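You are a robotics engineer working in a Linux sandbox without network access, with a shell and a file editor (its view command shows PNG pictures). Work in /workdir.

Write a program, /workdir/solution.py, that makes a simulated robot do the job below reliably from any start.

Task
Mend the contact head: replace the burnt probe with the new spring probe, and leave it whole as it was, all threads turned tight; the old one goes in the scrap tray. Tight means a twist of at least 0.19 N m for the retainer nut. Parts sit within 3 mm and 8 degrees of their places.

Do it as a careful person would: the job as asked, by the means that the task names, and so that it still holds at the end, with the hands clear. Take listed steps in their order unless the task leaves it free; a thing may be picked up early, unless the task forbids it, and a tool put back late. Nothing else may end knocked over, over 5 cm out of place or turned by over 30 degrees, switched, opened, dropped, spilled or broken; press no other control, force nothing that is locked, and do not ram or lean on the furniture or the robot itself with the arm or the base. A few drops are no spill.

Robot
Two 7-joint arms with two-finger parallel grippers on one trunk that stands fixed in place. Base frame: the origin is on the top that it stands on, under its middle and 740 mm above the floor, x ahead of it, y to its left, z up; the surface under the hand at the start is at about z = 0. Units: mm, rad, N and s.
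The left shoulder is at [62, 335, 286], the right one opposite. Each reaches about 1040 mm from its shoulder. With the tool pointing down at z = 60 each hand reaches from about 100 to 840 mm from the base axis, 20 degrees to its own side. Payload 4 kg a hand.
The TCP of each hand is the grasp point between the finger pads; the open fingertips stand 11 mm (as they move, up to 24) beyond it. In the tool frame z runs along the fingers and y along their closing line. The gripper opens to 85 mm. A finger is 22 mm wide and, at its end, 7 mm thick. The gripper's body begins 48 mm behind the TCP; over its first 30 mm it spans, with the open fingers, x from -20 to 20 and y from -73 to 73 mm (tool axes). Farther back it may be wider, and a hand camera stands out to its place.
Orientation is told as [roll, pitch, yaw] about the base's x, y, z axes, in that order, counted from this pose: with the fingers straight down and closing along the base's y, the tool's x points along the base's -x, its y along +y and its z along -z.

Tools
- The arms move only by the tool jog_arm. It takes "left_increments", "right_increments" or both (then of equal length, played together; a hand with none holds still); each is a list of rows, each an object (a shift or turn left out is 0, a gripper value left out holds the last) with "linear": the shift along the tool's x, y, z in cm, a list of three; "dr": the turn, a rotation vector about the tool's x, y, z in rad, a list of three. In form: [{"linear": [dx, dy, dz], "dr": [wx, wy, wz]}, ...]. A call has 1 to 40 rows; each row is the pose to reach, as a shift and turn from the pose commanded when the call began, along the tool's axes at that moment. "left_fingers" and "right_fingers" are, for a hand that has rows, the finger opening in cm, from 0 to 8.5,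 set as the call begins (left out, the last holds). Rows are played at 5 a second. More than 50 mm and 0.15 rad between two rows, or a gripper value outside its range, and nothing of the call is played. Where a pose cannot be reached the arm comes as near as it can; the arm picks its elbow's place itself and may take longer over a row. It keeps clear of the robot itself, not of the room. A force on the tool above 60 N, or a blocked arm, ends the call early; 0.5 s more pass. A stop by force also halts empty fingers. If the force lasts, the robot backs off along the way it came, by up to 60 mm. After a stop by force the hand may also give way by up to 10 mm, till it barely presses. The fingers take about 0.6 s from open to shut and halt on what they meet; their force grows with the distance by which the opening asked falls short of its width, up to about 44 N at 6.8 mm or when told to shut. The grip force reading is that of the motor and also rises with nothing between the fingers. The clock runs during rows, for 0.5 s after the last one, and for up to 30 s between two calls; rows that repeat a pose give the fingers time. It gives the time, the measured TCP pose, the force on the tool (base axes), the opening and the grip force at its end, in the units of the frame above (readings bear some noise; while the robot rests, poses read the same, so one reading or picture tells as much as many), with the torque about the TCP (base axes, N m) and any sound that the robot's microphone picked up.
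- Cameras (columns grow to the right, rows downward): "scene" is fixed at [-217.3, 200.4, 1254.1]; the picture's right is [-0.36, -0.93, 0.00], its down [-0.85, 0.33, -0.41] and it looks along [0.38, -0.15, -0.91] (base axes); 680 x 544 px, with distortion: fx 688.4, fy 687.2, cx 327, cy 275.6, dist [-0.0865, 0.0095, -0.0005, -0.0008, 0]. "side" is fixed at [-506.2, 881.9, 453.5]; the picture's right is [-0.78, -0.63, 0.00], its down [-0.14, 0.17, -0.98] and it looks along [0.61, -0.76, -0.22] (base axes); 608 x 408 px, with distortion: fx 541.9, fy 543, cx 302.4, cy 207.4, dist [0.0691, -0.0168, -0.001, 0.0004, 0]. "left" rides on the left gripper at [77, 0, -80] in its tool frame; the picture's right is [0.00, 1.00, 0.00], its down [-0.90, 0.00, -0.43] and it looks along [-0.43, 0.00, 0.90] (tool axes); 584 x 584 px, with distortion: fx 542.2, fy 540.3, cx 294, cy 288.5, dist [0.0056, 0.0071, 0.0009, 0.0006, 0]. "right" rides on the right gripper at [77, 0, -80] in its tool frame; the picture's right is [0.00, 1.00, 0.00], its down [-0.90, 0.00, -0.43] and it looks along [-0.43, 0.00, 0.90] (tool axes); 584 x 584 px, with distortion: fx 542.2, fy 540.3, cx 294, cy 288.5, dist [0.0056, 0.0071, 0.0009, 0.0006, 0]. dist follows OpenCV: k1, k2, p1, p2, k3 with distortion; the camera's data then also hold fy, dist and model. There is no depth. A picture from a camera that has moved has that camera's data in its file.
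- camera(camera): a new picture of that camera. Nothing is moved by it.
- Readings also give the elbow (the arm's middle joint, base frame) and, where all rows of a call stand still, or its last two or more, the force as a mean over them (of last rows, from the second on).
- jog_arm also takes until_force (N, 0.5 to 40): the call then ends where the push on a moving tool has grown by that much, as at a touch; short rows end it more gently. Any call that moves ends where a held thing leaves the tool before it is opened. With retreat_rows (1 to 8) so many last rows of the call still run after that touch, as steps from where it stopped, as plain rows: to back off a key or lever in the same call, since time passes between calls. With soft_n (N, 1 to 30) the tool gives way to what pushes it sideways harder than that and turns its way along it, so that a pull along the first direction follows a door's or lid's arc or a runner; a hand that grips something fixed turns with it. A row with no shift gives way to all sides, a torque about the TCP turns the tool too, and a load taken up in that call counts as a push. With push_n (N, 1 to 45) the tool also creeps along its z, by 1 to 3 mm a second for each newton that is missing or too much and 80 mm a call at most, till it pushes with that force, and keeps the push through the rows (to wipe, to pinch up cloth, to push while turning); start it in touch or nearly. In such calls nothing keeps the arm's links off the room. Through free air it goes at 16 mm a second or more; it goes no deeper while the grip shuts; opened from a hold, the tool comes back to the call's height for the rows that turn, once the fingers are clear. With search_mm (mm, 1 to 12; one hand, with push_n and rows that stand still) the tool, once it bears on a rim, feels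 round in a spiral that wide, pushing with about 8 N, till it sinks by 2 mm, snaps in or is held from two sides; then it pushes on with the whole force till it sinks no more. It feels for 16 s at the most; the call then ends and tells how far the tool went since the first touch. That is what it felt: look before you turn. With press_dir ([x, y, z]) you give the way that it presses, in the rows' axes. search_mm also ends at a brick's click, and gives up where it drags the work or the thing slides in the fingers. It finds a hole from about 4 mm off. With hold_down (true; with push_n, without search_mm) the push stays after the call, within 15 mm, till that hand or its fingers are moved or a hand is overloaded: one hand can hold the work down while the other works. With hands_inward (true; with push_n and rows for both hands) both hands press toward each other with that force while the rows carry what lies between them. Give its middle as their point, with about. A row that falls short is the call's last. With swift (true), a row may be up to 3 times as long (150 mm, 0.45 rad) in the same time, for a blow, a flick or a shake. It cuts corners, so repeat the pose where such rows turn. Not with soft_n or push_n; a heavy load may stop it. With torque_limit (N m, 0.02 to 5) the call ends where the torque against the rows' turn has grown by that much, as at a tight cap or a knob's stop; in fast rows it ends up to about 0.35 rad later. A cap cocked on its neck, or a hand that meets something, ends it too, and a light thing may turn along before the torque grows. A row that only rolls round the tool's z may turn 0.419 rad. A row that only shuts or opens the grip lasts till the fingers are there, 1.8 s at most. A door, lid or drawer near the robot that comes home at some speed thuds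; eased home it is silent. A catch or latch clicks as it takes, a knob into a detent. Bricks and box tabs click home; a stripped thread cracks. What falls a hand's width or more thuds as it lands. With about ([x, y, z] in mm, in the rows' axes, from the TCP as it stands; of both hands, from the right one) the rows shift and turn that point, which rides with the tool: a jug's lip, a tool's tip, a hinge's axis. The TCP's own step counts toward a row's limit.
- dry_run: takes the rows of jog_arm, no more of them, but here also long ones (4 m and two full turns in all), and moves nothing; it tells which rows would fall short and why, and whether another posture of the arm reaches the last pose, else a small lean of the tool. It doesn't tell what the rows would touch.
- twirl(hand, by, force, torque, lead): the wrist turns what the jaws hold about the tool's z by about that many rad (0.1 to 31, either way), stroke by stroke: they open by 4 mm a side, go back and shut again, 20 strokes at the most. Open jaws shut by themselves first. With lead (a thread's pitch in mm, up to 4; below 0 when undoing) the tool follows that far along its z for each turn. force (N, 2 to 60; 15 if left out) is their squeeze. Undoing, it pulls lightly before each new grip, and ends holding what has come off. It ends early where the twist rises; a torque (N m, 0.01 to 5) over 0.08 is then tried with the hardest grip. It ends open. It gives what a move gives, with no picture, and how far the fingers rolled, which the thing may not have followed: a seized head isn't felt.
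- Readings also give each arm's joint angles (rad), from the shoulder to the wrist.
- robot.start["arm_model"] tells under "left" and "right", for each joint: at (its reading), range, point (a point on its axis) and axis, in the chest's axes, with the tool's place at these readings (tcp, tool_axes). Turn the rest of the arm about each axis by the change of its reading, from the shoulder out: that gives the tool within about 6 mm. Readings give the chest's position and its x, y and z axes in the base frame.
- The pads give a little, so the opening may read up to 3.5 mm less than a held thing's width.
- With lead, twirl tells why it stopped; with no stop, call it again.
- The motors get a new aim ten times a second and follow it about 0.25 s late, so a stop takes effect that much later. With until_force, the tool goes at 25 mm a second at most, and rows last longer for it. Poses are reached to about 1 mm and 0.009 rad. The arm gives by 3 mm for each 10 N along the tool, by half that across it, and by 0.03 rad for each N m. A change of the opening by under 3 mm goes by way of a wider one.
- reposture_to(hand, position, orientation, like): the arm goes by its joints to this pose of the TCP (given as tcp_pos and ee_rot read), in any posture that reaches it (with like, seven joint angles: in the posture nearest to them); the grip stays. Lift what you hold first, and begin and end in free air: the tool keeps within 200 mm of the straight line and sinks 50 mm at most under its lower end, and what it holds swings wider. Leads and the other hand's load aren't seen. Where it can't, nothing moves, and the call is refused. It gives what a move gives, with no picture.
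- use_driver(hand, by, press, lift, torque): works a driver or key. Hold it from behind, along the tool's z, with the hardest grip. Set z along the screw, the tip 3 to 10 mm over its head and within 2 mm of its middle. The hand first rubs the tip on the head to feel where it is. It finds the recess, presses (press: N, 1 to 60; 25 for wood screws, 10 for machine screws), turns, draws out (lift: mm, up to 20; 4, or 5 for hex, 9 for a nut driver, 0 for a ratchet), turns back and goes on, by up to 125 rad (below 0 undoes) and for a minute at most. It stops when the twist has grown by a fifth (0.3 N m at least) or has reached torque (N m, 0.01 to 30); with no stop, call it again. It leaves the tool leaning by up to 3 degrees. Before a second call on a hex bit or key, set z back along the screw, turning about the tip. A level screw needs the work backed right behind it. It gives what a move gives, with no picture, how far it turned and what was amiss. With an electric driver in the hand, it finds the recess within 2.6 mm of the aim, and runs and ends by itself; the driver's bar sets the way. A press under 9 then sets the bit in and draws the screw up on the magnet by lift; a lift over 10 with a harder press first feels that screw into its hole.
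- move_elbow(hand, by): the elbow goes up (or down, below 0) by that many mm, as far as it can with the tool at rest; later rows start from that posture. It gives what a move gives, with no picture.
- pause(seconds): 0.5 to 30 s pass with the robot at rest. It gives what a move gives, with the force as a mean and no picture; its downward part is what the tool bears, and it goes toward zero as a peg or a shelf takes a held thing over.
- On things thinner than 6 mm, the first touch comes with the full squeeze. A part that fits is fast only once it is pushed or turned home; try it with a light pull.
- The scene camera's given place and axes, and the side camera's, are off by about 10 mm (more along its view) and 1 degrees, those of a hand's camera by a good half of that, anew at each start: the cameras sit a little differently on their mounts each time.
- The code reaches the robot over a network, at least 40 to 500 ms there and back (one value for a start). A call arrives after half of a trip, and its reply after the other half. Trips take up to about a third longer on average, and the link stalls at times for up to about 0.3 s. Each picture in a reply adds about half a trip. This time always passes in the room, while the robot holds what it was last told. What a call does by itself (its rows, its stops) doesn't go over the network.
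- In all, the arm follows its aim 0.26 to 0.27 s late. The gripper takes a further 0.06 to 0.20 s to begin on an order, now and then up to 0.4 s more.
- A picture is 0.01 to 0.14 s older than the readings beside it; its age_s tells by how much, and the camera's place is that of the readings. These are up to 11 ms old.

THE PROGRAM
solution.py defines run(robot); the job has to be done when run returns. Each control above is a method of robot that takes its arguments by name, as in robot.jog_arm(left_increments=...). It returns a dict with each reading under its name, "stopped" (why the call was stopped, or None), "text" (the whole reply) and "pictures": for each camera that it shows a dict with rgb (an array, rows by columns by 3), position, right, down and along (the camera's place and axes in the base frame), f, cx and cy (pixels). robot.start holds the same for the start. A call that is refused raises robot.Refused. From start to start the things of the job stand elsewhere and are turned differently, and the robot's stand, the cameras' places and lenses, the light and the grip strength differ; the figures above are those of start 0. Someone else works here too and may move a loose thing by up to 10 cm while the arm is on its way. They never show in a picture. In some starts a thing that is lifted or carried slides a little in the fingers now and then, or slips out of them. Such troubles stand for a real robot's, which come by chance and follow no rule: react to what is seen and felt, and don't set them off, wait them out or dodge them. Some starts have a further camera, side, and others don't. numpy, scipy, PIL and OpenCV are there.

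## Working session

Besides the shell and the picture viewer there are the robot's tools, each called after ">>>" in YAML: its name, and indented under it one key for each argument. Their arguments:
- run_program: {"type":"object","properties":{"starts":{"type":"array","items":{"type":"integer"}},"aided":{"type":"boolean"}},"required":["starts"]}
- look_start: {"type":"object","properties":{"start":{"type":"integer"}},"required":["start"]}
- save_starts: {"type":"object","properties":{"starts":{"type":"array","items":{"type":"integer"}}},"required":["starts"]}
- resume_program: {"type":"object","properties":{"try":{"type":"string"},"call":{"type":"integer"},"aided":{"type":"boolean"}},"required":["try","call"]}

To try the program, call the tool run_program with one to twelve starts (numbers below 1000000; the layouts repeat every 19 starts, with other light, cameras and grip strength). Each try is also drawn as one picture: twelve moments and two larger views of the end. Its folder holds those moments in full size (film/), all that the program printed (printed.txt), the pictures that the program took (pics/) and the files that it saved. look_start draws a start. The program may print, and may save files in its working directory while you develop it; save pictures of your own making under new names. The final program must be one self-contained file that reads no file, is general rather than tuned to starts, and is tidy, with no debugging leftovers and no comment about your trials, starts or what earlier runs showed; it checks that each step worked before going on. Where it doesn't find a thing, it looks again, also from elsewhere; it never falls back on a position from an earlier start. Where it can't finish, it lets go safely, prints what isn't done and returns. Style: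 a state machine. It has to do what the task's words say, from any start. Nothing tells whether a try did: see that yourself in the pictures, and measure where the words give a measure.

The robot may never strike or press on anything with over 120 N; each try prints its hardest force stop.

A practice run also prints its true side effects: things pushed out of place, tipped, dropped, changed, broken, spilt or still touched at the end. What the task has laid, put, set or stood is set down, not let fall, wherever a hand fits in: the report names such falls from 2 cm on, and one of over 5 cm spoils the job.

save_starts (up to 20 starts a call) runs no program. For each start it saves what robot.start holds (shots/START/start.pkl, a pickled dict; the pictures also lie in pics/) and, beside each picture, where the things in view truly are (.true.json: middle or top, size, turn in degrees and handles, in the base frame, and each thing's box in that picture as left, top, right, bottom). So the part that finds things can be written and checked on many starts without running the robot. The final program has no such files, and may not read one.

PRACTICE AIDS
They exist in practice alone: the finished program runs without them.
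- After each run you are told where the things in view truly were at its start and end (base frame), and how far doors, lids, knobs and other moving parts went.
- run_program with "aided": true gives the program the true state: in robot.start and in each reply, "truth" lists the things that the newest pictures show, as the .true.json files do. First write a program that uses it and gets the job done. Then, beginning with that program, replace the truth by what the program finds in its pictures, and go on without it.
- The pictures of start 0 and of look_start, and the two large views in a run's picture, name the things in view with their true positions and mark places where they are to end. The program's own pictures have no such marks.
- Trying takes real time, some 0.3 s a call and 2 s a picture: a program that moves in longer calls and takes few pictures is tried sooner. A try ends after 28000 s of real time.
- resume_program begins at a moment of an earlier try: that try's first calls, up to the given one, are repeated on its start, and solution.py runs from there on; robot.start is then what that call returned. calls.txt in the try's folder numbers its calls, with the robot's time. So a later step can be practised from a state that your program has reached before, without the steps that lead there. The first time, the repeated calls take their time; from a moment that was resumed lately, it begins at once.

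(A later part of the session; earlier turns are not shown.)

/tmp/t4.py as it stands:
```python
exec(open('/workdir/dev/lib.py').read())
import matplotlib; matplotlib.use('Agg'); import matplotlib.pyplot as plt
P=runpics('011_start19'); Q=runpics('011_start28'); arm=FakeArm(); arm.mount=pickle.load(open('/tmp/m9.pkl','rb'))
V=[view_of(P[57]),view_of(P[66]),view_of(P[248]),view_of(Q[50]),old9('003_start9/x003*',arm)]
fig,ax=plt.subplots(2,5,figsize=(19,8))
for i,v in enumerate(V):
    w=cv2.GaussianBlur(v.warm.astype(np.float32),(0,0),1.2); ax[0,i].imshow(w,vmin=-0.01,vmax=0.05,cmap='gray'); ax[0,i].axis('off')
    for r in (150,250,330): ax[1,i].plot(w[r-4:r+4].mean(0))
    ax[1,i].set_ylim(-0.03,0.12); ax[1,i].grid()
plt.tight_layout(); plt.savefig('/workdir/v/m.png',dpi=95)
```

```bash
cd /workdir; cat src/g_place.py src/h_hand.py
```

```text
# ---------------------------------------------------------------- the workplace

GOOD_MATCH = {HEAD: 0.6, LEAFLET: 0.6, TRAY: 0.6, BLOCK: 0.7, GUARD: 0.3, NUT: 0.55, RETAINER: 0.6, OLD: 0.5, NEW: 0.5}


class Workplace:
    """What is known of the bench, and the moves and looks that build on it."""

    def __init__(self, robot):
        self.robot = robot
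        self.arm, self.idle = Arm(robot, 'right'), Arm(robot, 'left')
        self.where = {}          # the pose of each thing that is not in the hand
        self.overviews = []      # views that show which parts of the bench are bare
        self.load = None         # the part in the hand
        self.grip = None         # and its pose in the tool frame

    # Moving about

    def solids(self, skip=()):
        solids = TRUNK + arm_solids(self.arm, True) + arm_solids(self.idle, False)
        for shape, pose in self.where.items():
            if shape not in skip:
                solids += shape.solids(pose)
        if LEAFLET in self.where:
            behind = moved(inverse(self.where[HEAD]) @ self.where[LEAFLET], [0, 220, 0])[1]
            solids.append((self.where[HEAD] @ frame(y=behind + 500 * np.sign(behind)), np.array([2000, 500, 2000]), 0.0))
        return solids

    def balls(self, opening=None):
        if self.load:
            return np.r_[hand_balls(self.load.width), load_balls(self.load, self.grip)]
        return hand_balls(self.arm.opening if opening is None else opening)

    def room(self, stances, balls, skip=()):
        """The least gap at each stance; far below zero where it is out of reach."""
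        slack = self.arm.links(stances)[2]
        return np.where(slack > 0, clearance(self.arm, stances, balls, self.solids(skip)), 1000 * slack - 500)

    def awkwardness(self, stances):
        """How far each stance is from a relaxed wrist and from the hand's present heading."""
        twist = wrap(stances[..., 3] - self.arm.azimuth(stances))
        return (np.abs(twist) + 0.5 * np.abs(twist + self.arm.roll_sense * self.arm.joints[6])
                + 4 * np.maximum(0, 0.3 - self.arm.links(stances)[2]))

    def travel(self, goal, opening=None):
        """Go to a stance by a way that clears everything; gives whether there was one."""
        arm, balls, solids = self.arm, self.balls(opening), self.solids()
        for margin in (14, 4):
            if self.room(goal, balls) <= margin:
                continue
            for ways in arm.routes(goal):
                ways = ways[arm.can_follow(ways)]
                clear = ways[clearance(arm, ways, balls, solids).min(1) > margin]
                if len(clear):
                    way = clear[0]
                    arm.follow([[stance_of(arm.aim), way[0]], way[:CROSSING], way[CROSSING:]],
                               25 if self.load else 40, opening=opening)
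                    arm.keep_elbow_up()
                    return True
            over = raised(goal, max(0.0, OVER_ALL - goal[2]))
            if self.room(np.linspace(over, goal, 12), balls).min() > margin:
                arm.rise()
                arm.reposture(tool_poses(over), arm.posture(over))
                arm.line(goal, opening=opening)
                return True
        return False

    def travel_to_one(self, stances, opening=None):
        """Go to the first of these stances that can be got to; gives its index."""
        for index, stance in enumerate(stances[:6]):
            if self.travel(stance, opening):
                return index
        raise Trouble('there is no clear way for the hand')

    # Looking

    def viewpoints(self, target, distance, headings, tilt):
        """Stances from which the camera has the target in the middle of its picture."""
        stances = np.array([[0, 0, 0, heading, tilt] for heading in headings], float)
        cameras = tool_poses(stances) @ self.arm.mount
        stances[:, :3] = target - cameras[:, :3, 2] * distance - cameras[:, :3, 3]
        return stances

    def look_from(self, stances):
        """A view from the first of these stances that has room; None if none has."""
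        opening = None if self.load else WIDE_OPEN
        for stance in stances[self.room(stances, self.balls(opening)) > 15][:3]:
            if self.travel(stance, opening):
                return self.arm.look()
        return None

    def overview(self, target):
        """A view of a place on the bench from high over it."""
        headings = self.arm.azimuth(target) + np.array([0, 0.5, -0.5, 1, -1, 1.5, -1.5, 2, -2])
        stances = np.concatenate([self.viewpoints(np.r_[target[:2], 0], 440, headings, tilt)
                                  for tilt in (0.44, 0.2, 0.0, 0.7)])
        view = self.look_from(stances[stances[:, 2] > OVER_ALL - 20])
        self.overviews += [view] if view else []
        return view

    def others(self, shape):
        return [piece for other, pose in self.where.items() if other is not shape for piece in other.at(pose)]

    def confusing(self, shape, pose, view):
        """The pieces of other things that may hide a shape in a view or be taken for it."""
        eye = view.camera[:3, 3]
        return [piece for piece in self.others(shape) if shape.colour in ('haze', 'grey', 'paper')
                or length(piece[:, :2].mean(0) - eye[:2]) < length(pose[:2, 3] - eye[:2]) or piece[:, 2].max() > 60]

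    def confirm(self, shape, pose, view):
        """The pose of a shape if a view shows it at or near this one, else None."""
        hiding = self.confusing(shape, pose, view)
        pose, share = refine(shape, pose, [view], hiding)
        return pose if share > 0.5 else None

    def spot(self, shape, views, centre, radius):
        """The pose of a shape that stands on the bench in these views, or None."""
        hiding = self.others(shape)
        yaws = [0.0] if shape.round else np.arange(0, np.pi, 0.1)
        pose, score = search(views, plain_marks(shape), centre, radius, 2.5 if shape.round else 5, yaws, hiding)
        if score < GOOD_MATCH[shape]:
            return None
        pose, share = refine(shape, pose, views, hiding)
        return pose if share > 0.35 else None

    def locate(self, shape, view=None):
        """Find a thing again: in this view, from over its last place, then from all round."""
        last = self.where.get(shape, self.where[HEAD])
        pose = self.spot(shape, [view], last[:2, 3], 150) if view else None
        rounds = [(0, 0)] + [(radius * np.cos(angle), radius * np.sin(angle))
                             for radius, count in ((230, 6), (440, 10)) for angle in np.arange(count) * 2 * np.pi / count]
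        for offset in rounds:
            if pose is not None:
                break
            view = self.overview(last[:2, 3] + offset)
            pose = self.spot(shape, [view], last[:2, 3] + offset, 280) if view else None
        if pose is None:
            raise Trouble(f'the {shape.name} is not to be seen')
        self.where[shape] = pose @ frame(yaw=np.pi * (abs(wrap(yaw_of(pose) - yaw_of(last))) > np.pi / 2))

    def bare(self, points):
        """Whether some overview shows bare bench at each of these points."""
        return np.max([sample(cv2.blur(view.colour('bench'), (5, 5)) * view.open_to_view(), view.project(points))
                       for view in self.overviews], axis=0) > 0.6

    def line_of_sight(self, stances, target, skip):
        """How far other things keep from the hand camera's line through a target down to the bench."""
        eyes = (tool_poses(stances) @ self.arm.mount)[..., :3, 3]
        ground = eyes + (target - eyes) * (eyes[..., 2] / (eyes[..., 2] - np.asarray(target)[..., 2]))[..., None]
        return gaps(np.linspace(eyes, ground, 16), self.solids(skip)).min(0)


# ---------------------------------------------------------------- handling parts

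HOVER = 70.0     # the height over a grasp from which a part is looked at
HEAD_TOP = 80.0


class Handler(Workplace):
    """Picks parts up, carries them and sets them down, and checks each of these."""

    def __init__(self, robot):
        super().__init__(robot)
        self.on_head = set()

    def grasps(self, part, pose, headings, tilt=0.0):
        """Stances that put the pads on a part that stands at this pose."""
        stances = np.array([[*pose[:3, 3], heading, tilt] for heading in headings])
        along = tool_poses(stances)[:, :3, 2]
        stances[:, 2] += part.tips + 11 * abs(np.sin(tilt)) + 6 * np.cos(tilt)
        stances[:, :3] -= (finger_tip(part.width) - 6) * along
        return stances

    def best_grasps(self, part):
        """The grasps of a part on the bench that have room, the easiest first."""
        pose = self.where[part]
        headings = np.arange(24) * np.pi / 12 if part.round else yaw_of(pose) + np.array([0, np.pi])
        tilts = (0.0, 0.25, -0.25, 0.5, -0.5) if part is not RETAINER else (0.0,)
        stances = np.concatenate([self.grasps(part, pose, headings, tilt) for tilt in tilts])
        room = self.room(np.linspace(stances, raised(stances, HOVER), 4), hand_balls(part.opening), [part]).min(0)
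        sight = self.line_of_sight(raised(stances, HOVER), moved(pose, part.corners.mean(0)), [part])
        cost = (self.awkwardness(stances) + 20 * np.abs(stances[:, 4])
                + 0.4 * np.maximum(0, 15 - room) + 0.15 * np.maximum(0, 15 - sight))
        return stances[[index for index in np.argsort(cost) if room[index] > 2]]

    def take_from_bench(self, part):
        """Grasp a part that stands on the bench, looking at it from over it and again with the fingers round it."""
        arm = self.arm
        for _ in range(6):
            stances = self.best_grasps(part)
            if not len(stances):
                self.locate(part)
                continue
            stance = stances[self.travel_to_one(raised(stances, HOVER), part.opening)]
            for height in (HOVER, 0.0):
                view = arm.look()
                pose = self.confirm(part, self.where[part], view)
                if pose is None:
                    arm.lift(HOVER - height, 15)
                    self.locate(part, view)
                    break
                stance = stance_of(pose @ inverse(self.where[part]) @ tool_poses(stance)) if not part.round \
                    else stance + np.r_[pose[:2, 3] - self.where[part][:2, 3], 0, 0, 0]
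                self.where[part] = pose
                arm.line(raised(stance, height), 5)
                arm.trim(raised(stance, height))
                if not height:
                    return self.close_on(part)
                if arm.feel_down(stance[2], 6, 5):
                    arm.lift(HOVER, 15)
                    self.locate(part)
                    break
        raise Trouble(f'the {part.name} could not be grasped')

    def reach_into_head(self, part, stances):
        """Put the open fingers round a part that sits on the head."""
        stance = stances[self.travel_to_one(raised(stances, HOVER), part.opening)]
        self.arm.trim(raised(stance, HOVER))
        if self.arm.feel_down(stance[2], 8, 5):
            raise Trouble(f'the fingers met something over the {part.name}')
        self.arm.trim(stance)

    def close_on(self, part):
        self.arm.fingers(0)
        if abs(self.arm.width - part.width) > 3.5:
            raise Trouble(f'the fingers did not close on the {part.name}')
        self.hold(part, self.where[part])

    def hold(self, part, pose):
        """Note that a part at this pose is now in the fingers, which have centred and squared it."""
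        stance = self.arm.stance
        yaw = stance[3] if part.round else stance[3] + np.pi * (abs(wrap(stance[3] - yaw_of(pose))) > np.pi / 2)
        self.grip = inverse(self.arm.pose) @ frame(*pose[:3, 3], yaw)
        self.grip[1, 3] = 0
        self.load = part
        del self.where[part]

    def load_pose(self):
        return self.arm.pose @ self.grip

    def check_hold(self):
        if self.arm.width < self.load.width - 4:
            raise Trouble(f'the {self.load.name} has left the fingers')

    def draw_out(self):
        """Lift the load straight off the head."""
        top = max(piece[:, 2].max() for shape in (HEAD, *self.on_head) if shape in self.where
                  for piece in shape.at(self.where[shape]))
        if self.arm.lift(top + 4 - self.load_pose()[2, 3], 4, until_force=20):
            self.check_hold()
            raise Trouble(f'the {self.load.name} does not come off')
        self.on_head.discard(self.load)
        self.arm.lift(14, 10)
        self.check_hold()

    def check_grip(self):
        """Look how the load sits in the fingers now."""
        view = self.arm.look()
        self.check_hold()
        grip, share = refine_grip(self.load, self.grip, view, self.others(None))
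        return grip, share

    def holds_for(self, poses):
        """The stances that bring the load to these poses."""
        return np.array([stance_of(pose @ inverse(self.grip)) for pose in poses])

    def let_go(self):
        """Open the fingers on a load that rests, and leave it upward."""
        part, pose = self.load, self.load_pose()
        self.arm.fingers(part.opening)
        self.load, self.where[part] = None, frame(*pose[:3, 3], yaw_of(pose))
        self.arm.lift(HOVER, 15)

    def set_down(self, poses):
        """Stand the load on a level surface at the first of these poses that can be got to."""
        part, stances = self.load, self.holds_for(poses)
        index = self.travel_to_one(raised(stances, 50))
        self.check_grip()
        stance, level = self.holds_for(poses)[index], poses[index][2, 3]
        self.arm.line(raised(stance, 50), 10)
        touched = self.arm.feel_down(stance[2] + 12, 4, 5) or self.arm.feel_down(stance[2] - 8, 3)
        self.check_hold()
        if not touched or abs(self.load_pose()[2, 3] - level) > 9:
            raise Trouble(f'the {part.name} did not come to rest where it should')
        self.let_go()
        self.where[part][2, 3] = level
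        view = self.arm.look()
        pose = self.confirm(part, self.where[part], view)
        if pose is None:
            self.locate(part, view)
        else:
            self.where[part] = pose

    def parking_places(self):
        """Poses on bare bench near the head where the load is in nothing's way, the best first."""
        part, head = self.load, self.where[HEAD]
        ticks = np.arange(-400, 401, 16)
        places = moved(head, [(x, y, 0) for x in ticks for y in ticks])
        turns = yaw_of(self.load_pose()) + np.arange(8) * np.pi / 4
        rings = np.array([moved(frame(yaw=yaw), np.r_[outer_points(part.pieces, 12), inner_points(part.pieces) * [1, 1, 0]])
                          for yaw in turns])
        points = places[:, None, None] + rings
        things = [solid for shape, pose in self.where.items() for solid in shape.solids(pose)]
        apart = gaps(points, things + TRUNK).min(-1)
        if NEW in self.where and NEW not in self.on_head:
            apart = np.minimum(apart, gaps(points, NEW.solids(self.where[NEW])).min(-1) - 30)
        free = np.argwhere(self.bare(points).all(-1) & (apart > 12))
        poses = np.array([frame(*places[place], turns[turn]) for place, turn in free])
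        if not len(poses):
            raise Trouble(f'there is no bare place for the {part.name}')
        stances = self.holds_for(poses)
        room = self.room(np.linspace(stances, raised(stances, HOVER), 3), hand_balls(part.opening)).min(0)
        sight = self.line_of_sight(raised(stances, HOVER), poses[:, :3, 3], ())
        cost = (length(poses[:, :2, 3] - head[:2, 3]) + 25 * self.awkwardness(stances) + 4 * np.maximum(0, 45 - apart[tuple(free.T)])
                + 4 * np.maximum(0, 40 - room) + 4 * np.maximum(0, 30 - sight))
        return poses[[index for index in np.argsort(cost) if room[index] > 16]]

    def put_aside(self):
        self.set_down(self.parking_places())

    def put_on_head(self, seats, rest):
        """Lower the load onto the head at one of these poses; its underside has to sink to the height rest."""
        arm, part = self.arm, self.load
        top = max(piece[:, 2].max() for shape in (HEAD, *self.on_head) for piece in shape.at(self.where[shape]))
        over = top + 18 - seats[0][2, 3]
        stances = self.holds_for(seats)
        order = np.argsort(self.awkwardness(stances))
        order = [index for index in order if arm.links(stances[index])[2] > 0]
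        index = order[self.travel_to_one(raised(stances[order], over))]
        self.check_grip()
        stance = self.holds_for(seats)[index]
        arm.line(raised(stance, over - 10), 5)
        arm.trim(raised(stance, over - 10))
        for _ in range(3):
            touched = arm.feel_down(stance[2] + rest - seats[0][2, 3] - 6, 5)
            self.check_hold()
            if touched and part is GUARD and self.load_pose()[2, 3] < rest + 4.5:
                arm.feel_down(stance[2] - 10, 20, 1)
            if touched and self.load_pose()[2, 3] < rest + 2.5:
                return
            if not touched:
                break
            arm.play([arm.aim] * 3, push_n=8, search_mm=4)
            self.check_hold()
        arm.line(raised(stance_of(arm.aim), stance[2] + over - arm.aim[2, 3]), 4)
        raise Trouble(f'the {part.name} does not go into its place')
```

```bash
cd /workdir; cat src/i_job.py dev/hook.py dev/drop.py dev/collect.py
```

```text
# ---------------------------------------------------------------- the job

PITCH = 1.25          # of the nut's thread
TIGHT = 0.19          # N m
NUT_ON_STUD = 79.5    # the height of the nut's underside before its thread has caught


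class Job(Handler):
    """The state machine. Each state does one step, checks it and names the next state."""

    def __init__(self, robot):
        super().__init__(robot)
        self.socket = None

    def seat(self, part, turn=0.0):
        return self.where[HEAD] @ frame(self.socket if part in (OLD, NEW) else 0, 0, SEATS[part], turn)

    def head_grasps(self, part, tilt=0.0):
        """The grasps of a part on the head that are in reach, the easiest first."""
        pose = self.where[part]
        turns = np.arange(12) * np.pi / 6 if part is NUT else np.array([0, np.pi])
        stances = self.grasps(part, pose, yaw_of(self.where[HEAD]) + turns, tilt)
        stances = stances[self.room(stances, hand_balls(part.opening), [HEAD, *self.on_head]) > 4]
        return stances[np.argsort(self.awkwardness(stances))]

    def take(self, part):
        """Have a part in the hand, clear of where it was."""
        if self.load is part:
            return
        if part in self.on_head:
            self.reach_into_head(part, self.head_grasps(part))
            self.close_on(part)
            self.draw_out()
        else:
            self.take_from_bench(part)
            self.arm.lift(30, 10)
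            self.check_hold()

    def brassiness(self):
        """How much brass shows at each socket of the open head."""
        head = self.where[HEAD]
        headings = yaw_of(head) + np.pi / 2 + np.array([0, np.pi, 0.5, np.pi + 0.5, -0.5, np.pi - 0.5])
        stances = self.viewpoints(moved(head, [0, 0, 60]), 190, headings, 0.0)
        view = self.look_from(stances[np.argsort(self.awkwardness(stances) + [0, 0, 1, 1, 1, 1])])
        if view is None:
            raise Trouble('the probes cannot be looked at')
        brass, shown = view.colour('brass'), view.open_to_view()
        masks = [view.cover([moved(head, drum(5, 48, 62, x))]) * shown for x in SOCKETS]
        return np.array([(brass * mask).sum() / max(mask.sum(), 1) for mask in masks])

    # States

    def find_head(self):
        def best(views):
            return max((search([view], head_marks(), (400, 0), 640, 5, np.arange(0, np.pi, 0.1)) for view in views),
                       key=lambda found: found[1])

        arms = {arm.side: arm for arm in (self.arm, self.idle)}
        pose, score = best([View(picture, arms.get(name)) for name, picture in self.robot.start['pictures'].items()
                            if name != 'side'])
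        if score < GOOD_MATCH[HEAD]:
            for arm in arms.values():
                arm.park()
            pose, score = best([View(self.robot.camera(camera='scene')['pictures']['scene'])])
        if score < GOOD_MATCH[HEAD]:
            raise Trouble('the contact head is not to be seen')
        self.where = {HEAD: pose}
        return self.choose_arm

    def choose_arm(self):
        self.idle.park()
        self.arm.ready()
        return self.survey

    def survey(self):
        rough = self.where[HEAD]
        self.overviews = []
        for along in (0, -220, 220):
            self.overview(moved(rough, [along, 0, 0]))
        head, score = search(self.overviews, head_marks(), rough[:2, 3], 100, 3, np.arange(0, np.pi, 0.04))
        if score < GOOD_MATCH[HEAD]:
            raise Trouble('the contact head is not where it seemed to be')
        self.place_head(head)
        self.find_surroundings()
        return self.calibrate_camera

    def place_head(self, pose):
        self.where[HEAD] = pose
        self.on_head = {GUARD, NUT, RETAINER}
        self.where.update({part: self.seat(part) for part in self.on_head})

    def find_surroundings(self):
        centre, views = self.where[HEAD][:2, 3], self.overviews
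        pose, score = search(views, leaflet_marks(), centre, 420, 10, np.arange(0, 2 * np.pi, 0.07))
        if score > GOOD_MATCH[LEAFLET]:
            self.where[LEAFLET] = refine(LEAFLET, pose, views, (), (30, 30, 0.1), (24, 10, 4))[0]
        for shape in (TRAY, BLOCK, NEW):
            pose = self.spot(shape, views, centre, 420)
            if pose is not None:
                self.where[shape] = pose

    def calibrate_camera(self):
        head, views = self.where[HEAD], []
        azimuth = self.arm.azimuth(head[:3, 3])
        twists = sorted(wrap(yaw_of(head) + np.arange(8) * np.pi / 4 - azimuth))
        for index, twist in enumerate(twists):
            kinds = [(0.44, 290, 10), (0.0, 215, 30)][::1 if index % 2 else -1] + [(0.2, 290, 10), (-0.3, 240, 30)]
            views.append(self.look_from(np.concatenate([
                self.viewpoints(moved(head, [0, 0, z]), distance, [azimuth + twist], tilt) for tilt, distance, z in kinds])))
        views = [view for view in views if view]
        head, share = calibrate(self.arm, head, self.overviews + views)
        if len(views) < 3 or share < 0.7:
            raise Trouble('the head does not look as it should')
        self.place_head(head)
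        self.overviews += views
        self.find_surroundings()
        for shape in (TRAY, NEW):
            if shape not in self.where:
                self.locate(shape)
        return self.remove_guard

    def remove_guard(self):
        self.take(GUARD)
        self.put_aside()
        return self.undo_nut

    def undo_nut(self):
        arm = self.arm
        self.reach_into_head(NUT, self.head_grasps(NUT))
        gripped = arm.stance[2] - self.where[NUT][2, 3]
        for _ in range(8):
            arm.call('twirl', hand=arm.side, by=-31, force=25, lead=-PITCH)
            arm.aim = arm.pose.copy()
            self.where[NUT][2, 3] = arm.stance[2] - gripped
            if arm.width < NUT.width + 3:
                self.close_on(NUT)
                self.draw_out()
                return self.remove_nut
        raise Trouble('the nut does not come off its thread')

    def remove_nut(self):
        self.take(NUT)
        self.put_aside()
        return self.remove_retainer

    def remove_retainer(self):
        self.take(RETAINER)
        self.put_aside()
        return self.find_burnt_probe

    def find_burnt_probe(self):
        brass = self.brassiness()
        if brass.min() > 0.5 * np.sort(brass)[1]:
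            raise Trouble('no probe stands out as burnt')
        self.socket = SOCKETS[brass.argmin()]
        self.where[OLD] = self.seat(OLD)
        self.on_head.add(OLD)
        return self.scrap_burnt_probe

    def tray_places(self, grip):
        """Poses in the tray that the burnt probe can be stood at in this grip, the best first."""
        tray = self.where[TRAY]
        poses = np.array([tray @ frame(x, y, TRAY.FLOOR, turn) for x in (0, -15, 15, -30, 30) for y in (0, -12, 12)
                          for turn in np.arange(24) * np.pi / 12])
        stances = np.array([stance_of(pose @ inverse(grip)) for pose in poses])
        room = self.room(np.linspace(stances, raised(stances, HOVER), 3), hand_balls(OLD.opening)).min(0)
        cost = length(poses[:, :2, 3] - tray[:2, 3]) / 10 + self.awkwardness(stances) + 0.5 * np.maximum(0, 14 - room)
        return poses[[index for index in np.argsort(cost) if room[index] > 6]]

    def scrap_burnt_probe(self):
        if OLD in self.on_head:
            self.locate(TRAY)
            for tilt in (0.0, 0.2, -0.2, 0.35, -0.35, 0.5, -0.5):
                stances = [stance for stance in self.head_grasps(OLD, tilt) if len(self.tray_places(
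                    inverse(tool_poses(stance)) @ frame(*self.where[OLD][:3, 3], stance[3]))) >= 12]
                if stances:
                    break
            else:
                raise Trouble('the scrap tray is out of reach')
            self.reach_into_head(OLD, np.array(stances))
            self.close_on(OLD)
            self.draw_out()
        self.take(OLD)
        self.set_down(self.tray_places(self.grip))
        return self.fit_new_probe

    def fit(self, part, turns, rest=None):
        """Take a part and lower it onto the head, turned by one of these angles."""
        self.take(part)
        self.put_on_head([self.seat(part, turn) for turn in turns], rest or SEATS[part])

    def leave_on_head(self):
        part = self.load
        self.let_go()
        self.where[part] = self.seat(part)
        self.on_head.add(part)

    def fit_new_probe(self):
        self.fit(NEW, (0, np.pi))
        self.leave_on_head()
        brass = self.brassiness()
        if brass[SOCKETS.index(self.socket)] < 0.5 * np.median(brass):
            raise Trouble('the new probe is not in its socket')
        return self.fit_retainer

    def fit_retainer(self):
        self.fit(RETAINER, (0,))
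        self.leave_on_head()
        return self.fit_nut

    def fit_nut(self):
        self.fit(NUT, np.arange(12) * np.pi / 6, NUT_ON_STUD)
        return self.tighten_nut

    def tighten_nut(self):
        arm = self.arm
        self.load = None
        self.where[NUT] = self.seat(NUT)
        self.on_head.add(NUT)
        for _ in range(8):
            reply = arm.call('twirl', hand=arm.side, by=31, force=15, lead=PITCH, torque=0.3)
            arm.aim = arm.pose.copy()
            if 'stopped' in reply['text']:
                break
        arm.fingers(0)
        turned = [arm.aim @ frame(yaw=0.01 * k) for k in range(1, 31)]
        arm.play(turned, torque_limit=0.25)
        for _ in range(3):
            arm.settle()
        arm.fingers(NUT.opening)
        arm.lift(HOVER, 15)
        return self.fit_guard

    def fit_guard(self):
        self.fit(GUARD, (0,))
        self.leave_on_head()
        return self.finish

    def finish(self):
        self.overview(self.where[HEAD][:3, 3])
        return None

    def run(self):
        state = self.find_head
        while state:
            state = state()


def run(robot):
    Job(robot).run()


# ---- development hook
import pickle, time, traceback, functools
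np.set_printoptions(precision=2, suppress=True, linewidth=220)
_log=open('log.txt','w'); _S=dict(t=0,job=None,truth=None,n=0,pics=[])
def L(*a): print('%6.1f'%_S['t'],*a,file=_log,flush=True)
_NAMES={'guard':'probe guard','nut':'retainer nut','retainer':'probe retainer','burnt probe':'burnt probe','new probe':'spring probe','scrap tray':'scrap tray','spares block':'spares block'}
def _true(shape,near=None):
    if not _S['truth'] or shape.name not in _NAMES: return None
    c=[t for t in _S['truth'] if t['name']==_NAMES[shape.name] and 'foot_top_z' in t]
    if shape is NEW:
        j=_S['job']; h=inverse(j.where[HEAD]); k=[]
        for t in c:
            p=moved(h,t['centre'])
            if abs(p[1])<2 and abs(t['foot_top_z'][0]-32)<2 and any(abs(p[0]-x)<2 and x!=j.socket for x in SOCKETS): continue
            k.append(t)
        c=k
    return c[0] if c else None
def _ts(t): return None if t is None else (t['centre'],t['yaw'],t['tilt'],t['foot_top_z'])
def _inhand(r):
    j=_S['job']
    if not j.load or not r.get('truth'): return ''
    keep=_S['truth']; _S['truth']=r['truth']; t=_true(j.load); _S['truth']=keep
    if not t: return ''
    h=j.arm.side; R=Rotation.from_euler('xyz',r[h+'_ee_rot']).as_matrix()@READING_AXES
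    return 'IN%s tilt %s'%(np.round(R.T@(np.array(t['centre'])-r[h+'_tcp_pos']),1),t['tilt'])
class _R:
    def __init__(s,r): s.r=r; s.start=r.start; s.Refused=r.Refused; _S['truth']=r.start.get('truth')
    def __getattr__(s,name):
        def f(**kw):
            _S['n']+=1
            try: r=getattr(s.r,name)(**kw)
            except s.r.Refused as e: L('REFUSED',name,str(e)[:300]); raise
            if 'time' in r: _S['t']=r['time']
            if name=='camera': _S['truth']=r.get('truth'); _S['pic']=r['pictures'][kw['camera']]
            else:
                h=_S['job'].arm.side
                extra=[l for l in r['text'].split('\n') if l and not l.startswith(('left_','right_','chest','time','left joints','right joints'))]
                opts={k:(v if 'incre' not in k else len(v)) for k,v in kw.items() if k not in('like','orientation','position')}
                if name!='pause' or extra or abs(r[h+'_moment'][2])>0.1: L('   #%d'%_S['n'],name,opts,r[h+'_tcp_pos'],_inhand(r),'w',r[h+'_width'],'F',r[h+'_force'],'Mz',r[h+'_moment'][2],'q',np.array(r[h+'_joint angles'])[[1,2,6]],extra or '')
            return r
        return f
_look=Arm.look
def look(self):
    v=_look(self); j=_S['job']
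    _S['pics'].append(dict(n=_S['n'],picture={k:x for k,x in _S['pic'].items() if k!='rgb'},tool=self.pose.copy(),width=self.width,side=self.side,mount=self.mount.copy(),truth=_S['truth'],state=_S.get('state'),
        where={k.name:p.copy() for k,p in j.where.items()},load=j.load and j.load.name,grip=j.grip))
    v.n=_S['n']; L('  look #%d'%_S['n'],self.stance); return v
Arm.look=look
def _wrap(cls,name,after):
    f=getattr(cls,name)
    @functools.wraps(f)
    def g(self,*a,**k):
        t=time.process_time(); r=f(self,*a,**k); after(self,r,*a,**k); return r
    setattr(cls,name,g)
def _ps(p): return None if p is None else np.r_[p[:3,3],np.degrees(yaw_of(p))]
_wrap(Workplace,'confirm',lambda s,r,shape,pose,view,*a,**k:L('  confirm',shape.name,'exp',_ps(pose),'got',_ps(r),'share %.2f'%_S['share'],'TRUE',_ts(_true(shape))))
_wrap(Workplace,'spot',lambda s,r,shape,*a,**k:L('  spot',shape.name,_ps(r),'score %.2f share %.2f'%(_S['score'],_S.get('share',0)),'TRUE',_ts(_true(shape))))
_wrap(Workplace,'travel',lambda s,r,goal,*a,**k:r or L('  NO WAY',goal))
_wrap(Job,'brassiness',lambda s,r:L('  brass',r))
def _gs(g): return np.r_[g[0,3],g[2,3],np.arctan2(g[0,2],-g[2,2])]
_rg=refine_grip
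def refine_grip(part,grip,view,*a,**k):
    g,share=_rg(part,grip,view,*a,**k); t=_true(part); mid=[0,0,part.size[2]/2]
    L('  grip',part.name,'was',_gs(grip),'fit',_gs(g),'share %.2f'%share,'centre was',moved(view.tool@grip,mid),'fit',moved(view.tool@g,mid),'TRUE',_ts(t)); return g,share
_search,_align,_cal=search,align,calibrate
def search(*a,**k):
    r=_search(*a,**k); _S['score']=r[1]; _S['share']=0
    if len(a[1])>2: L('  search',_ps(r[0]),'%.2f'%r[1])
    return r
def align(*a,**k):
    r=_align(*a,**k); _S['share']=r[1]; return r
def calibrate(arm,head,views):
    r=_cal(arm,head,views); L('  calibrate',len(views),_ps(r[0]),'share %.2f'%r[1],arm.mount[:3,3],'TRUE',_ts(_true(RETAINER))); return r
def _state(name):
    f=getattr(Job,name)
    @functools.wraps(f)
    def g(self):
        _S['state']=name; L('STATE',name)
        try: return f(self)
        except Trouble as e: L('TROUBLE',name,e); _S.setdefault('troubles',[]).append('%s: %s'%(name,e)); raise
    setattr(Job,name,g)
for _n in 'find_head choose_arm survey calibrate_camera remove_guard undo_nut remove_nut remove_retainer find_burnt_probe scrap_burnt_probe fit_new_probe fit_retainer fit_nut tighten_nut fit_guard check_guard finish'.split():
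    if hasattr(Job,_n): _state(_n)
_confirm=Workplace.confirm
def _aided_confirm(s,shape,pose,view):
    r=_confirm(s,shape,pose,view); t=_true(shape)
    if shape is GUARD and t and t['tilt']<3 and length(np.array(t['centre'][:2])-pose[:2,3])<10:
        return frame(*t['centre'][:2],0,yaw_of(pose)+wrap(np.radians(t['yaw'])-yaw_of(pose),np.pi))
    return r
Workplace.confirm=_aided_confirm
def run(robot):
    r=_R(robot); j=Job(r); _S['job']=j
    try: j.run()
    except Exception as e:
        L(traceback.format_exc()); print('EXC',_S.get('state'),repr(e)[:200])
        try:
            j.arm.look(); j.load=None; p=j.arm.stance[:3].copy(); j.arm.lift(40); j.arm.fingers(85); j.arm.look(); j.overview(p)
            for d in (-1.5,0,1.5): j.look_from(j.viewpoints(np.r_[p[:2],0],260,[j.arm.azimuth(p)+d],0.0))
            L('END TRUTH',[(t['name'],_ts(t)) for t in _S['truth'] or [] if 'tilt' in t])
        except Exception: L(traceback.format_exc())
    pickle.dump(_S['pics'],open('pics.pkl','wb'))
    print(_S['t'],_S['n'],_S.get('troubles',''))

# ---- deliberate drops (practice only)
_rng=np.random.default_rng()
_play=Arm.play
def _dropping_play(self,poses,opening=None,**stops):
    j=_S['job']
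    if _S.get('budget') is None or not j.load or 'search_mm' in stops: return _play(self,poses,opening,**stops)
    way=np.cumsum(length(np.diff([self.aim[:3,3]]+[p[:3,3] for p in poses],axis=0)))
    if way[-1]<_S['budget']:
        _S['budget']-=way[-1]; return _play(self,poses,opening,**stops)
    k=int(np.searchsorted(way,_S['budget'])); _S['budget']=None
    if k and _play(self,poses[:k],opening,**stops): return True
    L('  DROP',j.load.name,'at',self.pose[:3,3]); _S.setdefault('drops',[]).append(j.load.name)
    _play(self,poses[k:k+2],min(85,self.width+(30 if self.width<50 else 14)))
    self.aim=self.pose.copy()
    raise Trouble('dropped on purpose')
Arm.play=_dropping_play

def _truth_pose(j,part):
    t=_true(part)
    return t
def _collect(j):
    for st in (j.find_head,j.choose_arm,j.survey,j.calibrate_camera): st()
    def views(part):
        _S['state']='fallen '+part.name
        p=j.load_pose()[:3,3].copy(); j.load=None; j.on_head.discard(part)
        j.arm.lift(max(0,215-j.arm.stance[2])); j.arm.fingers(85)
        j.overview(p); t=_true(part)
        for d in ((250,0),(-250,0),(0,250),(0,-250)):
            if t is None: j.overview(p+np.r_[d,0]); t=_true(part)
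        L('FALLEN',part.name,_ts(t)); print(part.name,_ts(t))
        if t is None: return None
        c=np.array(t['centre']); d=330 if part is GUARD else 250
        for side in range(4):
            hs=j.arm.azimuth(c)+(side-1.5)*1.3+np.array([0,.35,-.35])
            j.look_from(np.concatenate([j.viewpoints(c,d+k,hs,tilt) for tilt,k in ((-0.15,0),(0.1,0),(0.44,40))]))
        j.where[part]=frame(c[0],c[1],0,np.radians(t['yaw']))
        _S['state']='job'
        return t
    def attempt(part,steps,lo,hi):
        _S['budget']=_rng.uniform(lo,hi)
        try:
            for s in steps: s()
        except Trouble as e:
            L('T',e)
            if j.load is part:
                t=views(part)
                return t is not None and t['centre'][2]<45
            return False
        _S['budget']=None
        return True
    if not attempt(GUARD,[j.remove_guard],50,260): return
    if not attempt(NUT,[j.undo_nut,j.remove_nut],25,220): return
    if not attempt(RETAINER,[j.remove_retainer],15,220): return
    j.find_burnt_probe()
    attempt(OLD,[j.scrap_burnt_probe],30,260)
    attempt(NEW,[j.fit_new_probe],40,230)
Job.run=_collect
```

```bash
cd /workdir; cat dev/lib.py dev/fallen.py dev/t1.py dev/t3.py dev/t4.py dev/show.py dev/stats.py; ls runs; du -sh runs; df -h . | tail -1
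```

```text
import sys; sys.path.insert(0,'/workdir/dev')
from data import *
import os
_src=''.join(open('/workdir/src/'+f).read() for f in sorted(os.listdir('/workdir/src')) if f[1]=='_' and f.endswith('.py'))
open('/tmp/_sol.py','w').write(_src)
exec(compile(_src,'/tmp/_sol.py','exec'))
import mont
NOMINAL=np.eye(4); NOMINAL[:3,:3]=Cn; NOMINAL[:3,3]=cn
class FakeArm:
    def __init__(s): s.mount=NOMINAL.copy()
def mkview(x,arm):
    arm.pose=x['tool']; arm.width=x['width']; v=View(x['picture'],arm); v.rgb=x['picture']['rgb']; v.x=x; return v
def draw(v,items,im=None):
    im=v.rgb[:,:,::-1].copy() if im is None else im
    for pieces,pose in items:
        for p in pieces:
            f=v.project(moved(pose,p)).astype(np.float32); h=cv2.convexHull(f)
            cv2.polylines(im,[np.round(h*16).astype(np.int32)],True,(0,0,255),1,cv2.LINE_AA,4)
    return im
def old9(f,arm):
    p=pickle.load(open(glob.glob('/workdir/runs/'+f)[0],'rb')); c,C=cam(p); T=np.eye(4); T[:3,:3]=C@Cn.T; T[:3,3]=c-np.array([0.6,-1.1,0.7])-T[:3,:3]@cn
    return mkview(dict(picture=p,tool=T,width=p['last']['right_width'],truth=p['truth']),arm)
def tpose(t): return frame(t['centre'][0],t['centre'][1],t['foot_top_z'][0],np.radians(t['yaw']))
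def tfind(truth,name): return [t for t in truth if t['name']==name and 'centre' in t]
SHAPES={s.name:s for s in (GUARD,NUT,RETAINER,OLD,NEW,TRAY,BLOCK,HEAD,LEAFLET)}
TNAMES={'guard':'probe guard','nut':'retainer nut','retainer':'probe retainer','burnt probe':'burnt probe','new probe':'spring probe','scrap tray':'scrap tray','spares block':'spares block'}
def runpics(d):
    d=glob.glob('/workdir/runs/'+d)[0]; xs=pickle.load(open(d+'/pics.pkl','rb'))
    fs=[f for f in sorted(glob.glob(d+'/pics/*.png'),key=lambda f:int(os.path.basename(f).split('_')[0])) if not os.path.basename(f).startswith('000') and ('right' in f or 'left' in f)]
    fs=fs[-len(xs):] if len(fs)!=len(xs) else fs
    for x,f in zip(xs,fs): x['file']=f; x['run']=os.path.basename(d)
    return {x['n']:x for x in xs}
def view_of(x,mount=None):
    a=FakeArm(); a.mount=x['mount'] if mount is None else mount
    y=dict(x); y['picture']=dict(x['picture'],rgb=cv2.imread(x['file'])[:,:,::-1].copy()); return mkview(y,a)
def others_of(x,skip): return [p for k,pose in x['where'].items() if k!=skip for p in SHAPES[k].at(pose)]
def gray(a): return (np.clip(a,0,1)*255).astype(np.uint8)[:,:,None].repeat(3,2)
def label(im,t): im=np.ascontiguousarray(im); cv2.putText(im,t,(5,18),0,0.6,(0,0,255),1); return im
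exec(open('/workdir/dev/lib.py').read())
def cases(pattern,part):
    """groups of views of a fallen part: (run, truth, [x...])"""
    for d in sorted(glob.glob('/workdir/runs/'+pattern)):
        if not os.path.exists(d+'/pics.pkl'): continue
        xs=[x for x in runpics(os.path.basename(d)).values() if x['state']=='fallen '+part]
        if not xs: continue
        ts=[]
        for x in xs:
            c=[t for t in tfind(x['truth'],TNAMES[part]) if 'foot_top_z' in t]
            if part=='new probe':
                h=inverse(x['where']['contact head'])
                k=[t for t in c if not(abs(moved(h,t['centre'])[1])<2 and abs(t['foot_top_z'][0]-32)<2)]
                c=k
            ts.append(c[0] if c else None)
        t=next((t for t in ts[::-1] if t),None)
        if t: yield os.path.basename(d),t,xs
def crop(v,im,c,r):
    p=v.project(np.array(c,float)); z=moved(inverse(v.camera),c)[2]; s=int(r*540/z)
    M=np.float32([[100/s,0,100-p[0]*100/s],[0,100/s,100-p[1]*100/s]])
    return cv2.warpAffine(im,M,(200,200),flags=cv2.INTER_LINEAR)
if __name__=='__main__':
    part=sys.argv[2]; r=float(sys.argv[3]); ims=[]; col=len(sys.argv)>4
    for run,t,xs in cases(sys.argv[1],part):
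        row=[]; row2=[]
        for x in xs[-4:]:
            v=view_of(x); row.append(label(crop(v,v.rgb[:,:,::-1].copy(),t['centre'],r),'%s t%d'%(run[-2:],t['tilt'])))
            row2.append(crop(v,gray(v.colour(SHAPES[part].colour)),t['centre'],r))
        ims+=row+(row2 if col else [])
    mont.mont(ims,'/workdir/v/m.png',8,1.0)
__name__='x'; exec(open('/workdir/dev/fallen.py').read())
import time
np.set_printoptions(precision=1,suppress=True,linewidth=200)
def world(x,part):
    W={SHAPES[k]:p for k,p in x['where'].items() if k!=part.name and k in SHAPES}
    head=W[HEAD]
    good=[t for t in tfind(x['truth'],'spring probe') if abs(t['foot_top_z'][0]-32)<1]
    for s,t in zip(SEATED,good): W[s]=tpose(t)
    robot=TRUNK+[rod((62,y,0),(62,y,286),54) for y in (-335,335)]
    rp=[moved(p,lattice(*np.transpose([-h-r,h+r]))) for p,h,r in robot]
    hiding=[p for s,pose in W.items() for p in s.at(pose)]
    alike=rp+[p for s,pose in W.items() if s in LOOKALIKES[part] for p in s.at(pose)]
    sol=robot+[s for sh,pose in W.items() for s in sh.solids(pose)]
    seats={GUARD:[40],NUT:[79.5],RETAINER:[62],OLD:[],NEW:[]}[part]
    return alike,hiding,sol,[head@frame(z=z) for z in seats]
for name in sys.argv[2].split(','):
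    part=SHAPES[name]; ims=[]; bad=[]
    for run,t,xs in cases(sys.argv[1],name):
        one=len(sys.argv)>3
        sel=xs[:1] if one else xs[-5:]
        vs=[view_of(x) for x in sel]; alike,hiding,sol,seats=world(xs[-1],part)
        t0=time.time(); S=Sighting(part,vs,alike,hiding); S.debug=[],[1]; pose=max(S.at_rest(drum(400,0,110,*t['centre'][:2])),key=lambda f:f[1])[0] if one else S.best_pose(drum(70,0,110,*t['centre'][:2]),seats,sol)
        c=moved(pose,part.middle); f,fs=S.debug; m=max(max(fs),1)
        print(name[:5],run[-2:],'err',c-t['centre'],'tilt %.0f/%d'%(np.degrees(np.arccos(np.clip(pose[2,2],-1,1))),t['tilt']),'match %.2f %.2f'%(S.match(pose),np.divide(*S.tally([pose])[:,0])),'rel',np.round(np.array([s for _,s in f])/m*100),np.round(np.array(fs)/m*100),'%.1fs'%(time.time()-t0),'seen' if any(abs(length(np.array(u.get('centre',[0,0,999]))-t['centre']))<1 for u in sel[0]['truth']) else 'UNSEEN',flush=True)
        r=max(30,part.size.max()*0.7)
        for v,vo in list(zip(vs,S.votes))[-4:]:
            ims.append(label(crop(v,draw(v,[(part.face(pose),pose)],gray(vo/2+0.5)),t['centre'],r),run[-2:]))
        if length(c-t["centre"])>10: bad+=[label(draw(v,[(part.pieces,pose)],gray(vo/2+0.5)),run[-2:]) for v,vo in zip(vs,S.votes)][-4:]
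    mont.mont(ims,'/workdir/v/m_%s.png'%name[:3],8,1.0)
    if bad: mont.mont(bad,'/workdir/v/bad_%s.png'%name[:3],4,0.5)
# confirm() candidates on the nominal runs: region fit against edge fit
__name__='x'; exec(open('/workdir/dev/fallen.py').read())
exec(open('/workdir/dev/t1.py').read().split('\n',1)[1].split('for name in')[0])
rng=np.random.default_rng(1); R={}
for d in sorted(glob.glob('/workdir/runs/012*')):
    for x in runpics(os.path.basename(d)).values():
        if x['load']: continue
        for name in sys.argv[1].split(','):
            part=SHAPES[name]; p=x['where'].get(name)
            if p is None or p[2,3]>6 or length(p[:2,3]-x['tool'][:2,3])>22 or x['tool'][2,3]>150: continue
            ts=[t for t in tfind(x['truth'],TNAMES[name]) if length(np.array(t['centre'][:2])-p[:2,3])<5 and t['tilt']<3]
            if not ts: continue
            t=ts[0]; v=view_of(x); alike,hiding,sol,seats=world(x,part)
            p0=p@frame(*rng.uniform(-2,2,2),0,rng.uniform(-.02,.02))
            S=Sighting(part,[v],alike,hiding); q,_=S.improve(p0[None],4)
            e=lambda q:(x['tool'][:2,:2].T@(q[:2,3]-t['centre'][:2]))
            q2,sh=refine(part,p0,[v],[h for h in hiding if part is GUARD or part is NUT] if part is not OLD else [])
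            print(name[:5],x['run'][-2:],x['n'],'z%3d'%x['tool'][2,3],'kin',e(p),'region',e(q),'%.1f'%np.degrees(wrap(yaw_of(q)-np.radians(t['yaw']),np.pi)*(not part.round)),'m %.2f'%S.match(q),'edge',e(q2),'%.2f'%sh)
            R.setdefault((name,x['tool'][2,3]>p[2,3]+part.tips+60),[]).append([length(e(p)),length(e(q)),length(e(q2)),S.match(q),sh])
np.set_printoptions(precision=2)
for k,a in R.items(): print('SUM',k,len(a),'mean',np.mean(a,0),'max',np.max(a,0)[:3],'min',np.min(a,0)[3:])
# false positives: look for a part in close views of another one, the real one masked
__name__='x'; exec(open('/workdir/dev/fallen.py').read())
exec(open('/workdir/dev/t1.py').read().split('\n',1)[1].split('for name in')[0])
for name in sys.argv[1].split(','):
    part=SHAPES[name]; out=[]
    for other in (['nut','burnt probe'] if part is GUARD else ['guard']):
      for run,t,xs in cases('013*',other):
        x=dict(xs[-1]); x['where']=dict(x['where']); x['where'][other]=frame(*t['centre'][:2],0,np.radians(t['yaw']),0,0)
        if other=='guard' and t['tilt']>40: x['where'][other]=frame(*t['centre'],np.radians(t['yaw']),0,np.pi/2)@frame(z=-31)
        vs=[view_of(y) for y in xs[-5:]]; alike,hiding,sol,seats=world(x,part)
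        for u in tfind(x['truth']+xs[0]['truth'],TNAMES[name]): alike.append(slab(*[part.size.max()+14]*2,*u['foot_top_z'])+[*u['centre'][:2],0])
        S=Sighting(part,vs,alike,hiding); ar=drum(130,0,110,*t['centre'][:2])
        one=Sighting(part,vs[:1],alike,hiding); p1=max(one.at_rest(drum(400,0,110,*t['centre'][:2])),key=lambda f:f[1])[0]
        pose=S.best_pose(ar,[],sol)
        print(name[:5],other[:5],run[-2:],'single %.2f %.2f'%(one.match(p1),np.divide(*one.tally([p1])[:,0])),p1[:2,3],'multi %.2f %.2f'%(S.match(pose),np.divide(*S.tally([pose])[:,0])),pose[:3,3],flush=True)
exec(open('/workdir/dev/lib.py').read())
ims=[]; cols=4; sc=0.8
for a in sys.argv[1:]:
    if a.startswith('c='): cols=int(a[2:]); continue
    if a.startswith('s='): sc=float(a[2:]); continue
    d,ns=a.split(':'); P=runpics(d)
    for n in ns.split(','):
        w=n.endswith('w'); n=int(n.rstrip('w')); x=P[n] if n>=0 else list(P.values())[n]
        ims.append(label(gray(view_of(x).warm.astype(float)*5+0.2) if w else cv2.imread(x['file']),'%s #%d %s'%(x['run'],x['n'],x['state'])))
mont.mont(ims,'/workdir/v/m.png',cols,sc)
import sys,re,glob,numpy as np,collections
np.set_printoptions(precision=2,suppress=True,linewidth=200)
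A=collections.defaultdict(list)
arr=lambda s:np.array(s.replace(',',' ').split(),float)
for f in sorted(glob.glob('/workdir/runs/%s*/log.txt'%sys.argv[1])):
    run=f.split('/')[-2]; n=0
    for l in open(f):
        m=re.search(r'look #(\d+)',l)
        if m: n=m[1]
        m=re.search(r'confirm (.*?) exp \[(.*?)\] got (\[.*?\]|None) share (\S+) TRUE (?:\(\[(.*?)\], (\S+), (\S+),|None)',l)
        if m:
            if m[5] is None: print(run,n,m[1],'no truth',m[3]); continue
            t=arr(m[5]); e=arr(m[2])
            if m[3]=='None' or np.abs(e[:2]-t[:2]).max()>3: print(run,n,m[1],'got',m[3],'share',m[4],'exp-true',e[:2]-t[:2],'tilt',m[7])
            if m[3]!='None': A['confirm '+m[1]].append(np.r_[np.hypot(*(arr(m[3][1:-1])[:2]-t[:2])),float(m[4])])
        m=re.search(r'grip (.*?) was.*share (\S+) centre was \[(.*?)\] fit \[(.*?)\] TRUE \(\[(.*?)\]',l)
        if m:
            t=arr(m[5]); a=arr(m[3])-t; b=arr(m[4])-t
            A['grip '+m[1]].append([np.hypot(*a[:2]),abs(a[2]),np.hypot(*b[:2]),abs(b[2]),float(m[2])])
        m=re.search(r'calibrate (\d+) \[(.*?)\] share (\S+) .*TRUE \(\[(.*?)\]',l)
        if m: A['cal'].append([np.hypot(*(arr(m[2])[:2]-arr(m[4])[:2])),float(m[3]),int(m[1])])
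for k,v in A.items(): v=np.array(v); print(k,len(v),'min',v.min(0),'med',np.median(v,0),'max',v.max(0))
002_start9
003_start9
004_start9
005_start9
006_start9
007_start7
008_start9
009_start13
009_start5
009_start9
010_start19
010_start20
010_start21
010_start22
010_start24
010_start25
010_start27
010_start30
010_start31
010_start33
010_start34
010_start35
011_start19
011_start28
012_start39
012_start40
012_start41
012_start42
012_start43
012_start44
012_start45
012_start46
012_start48
012_start49
012_start53
012_start54
013_start57
013_start58
013_start59
013_start60
013_start61
013_start62
013_start63
013_start64
013_start65
013_start66
013_start67
013_start68
870M	runs
/dev/vda        252G  2.4G   79G   3% /
```

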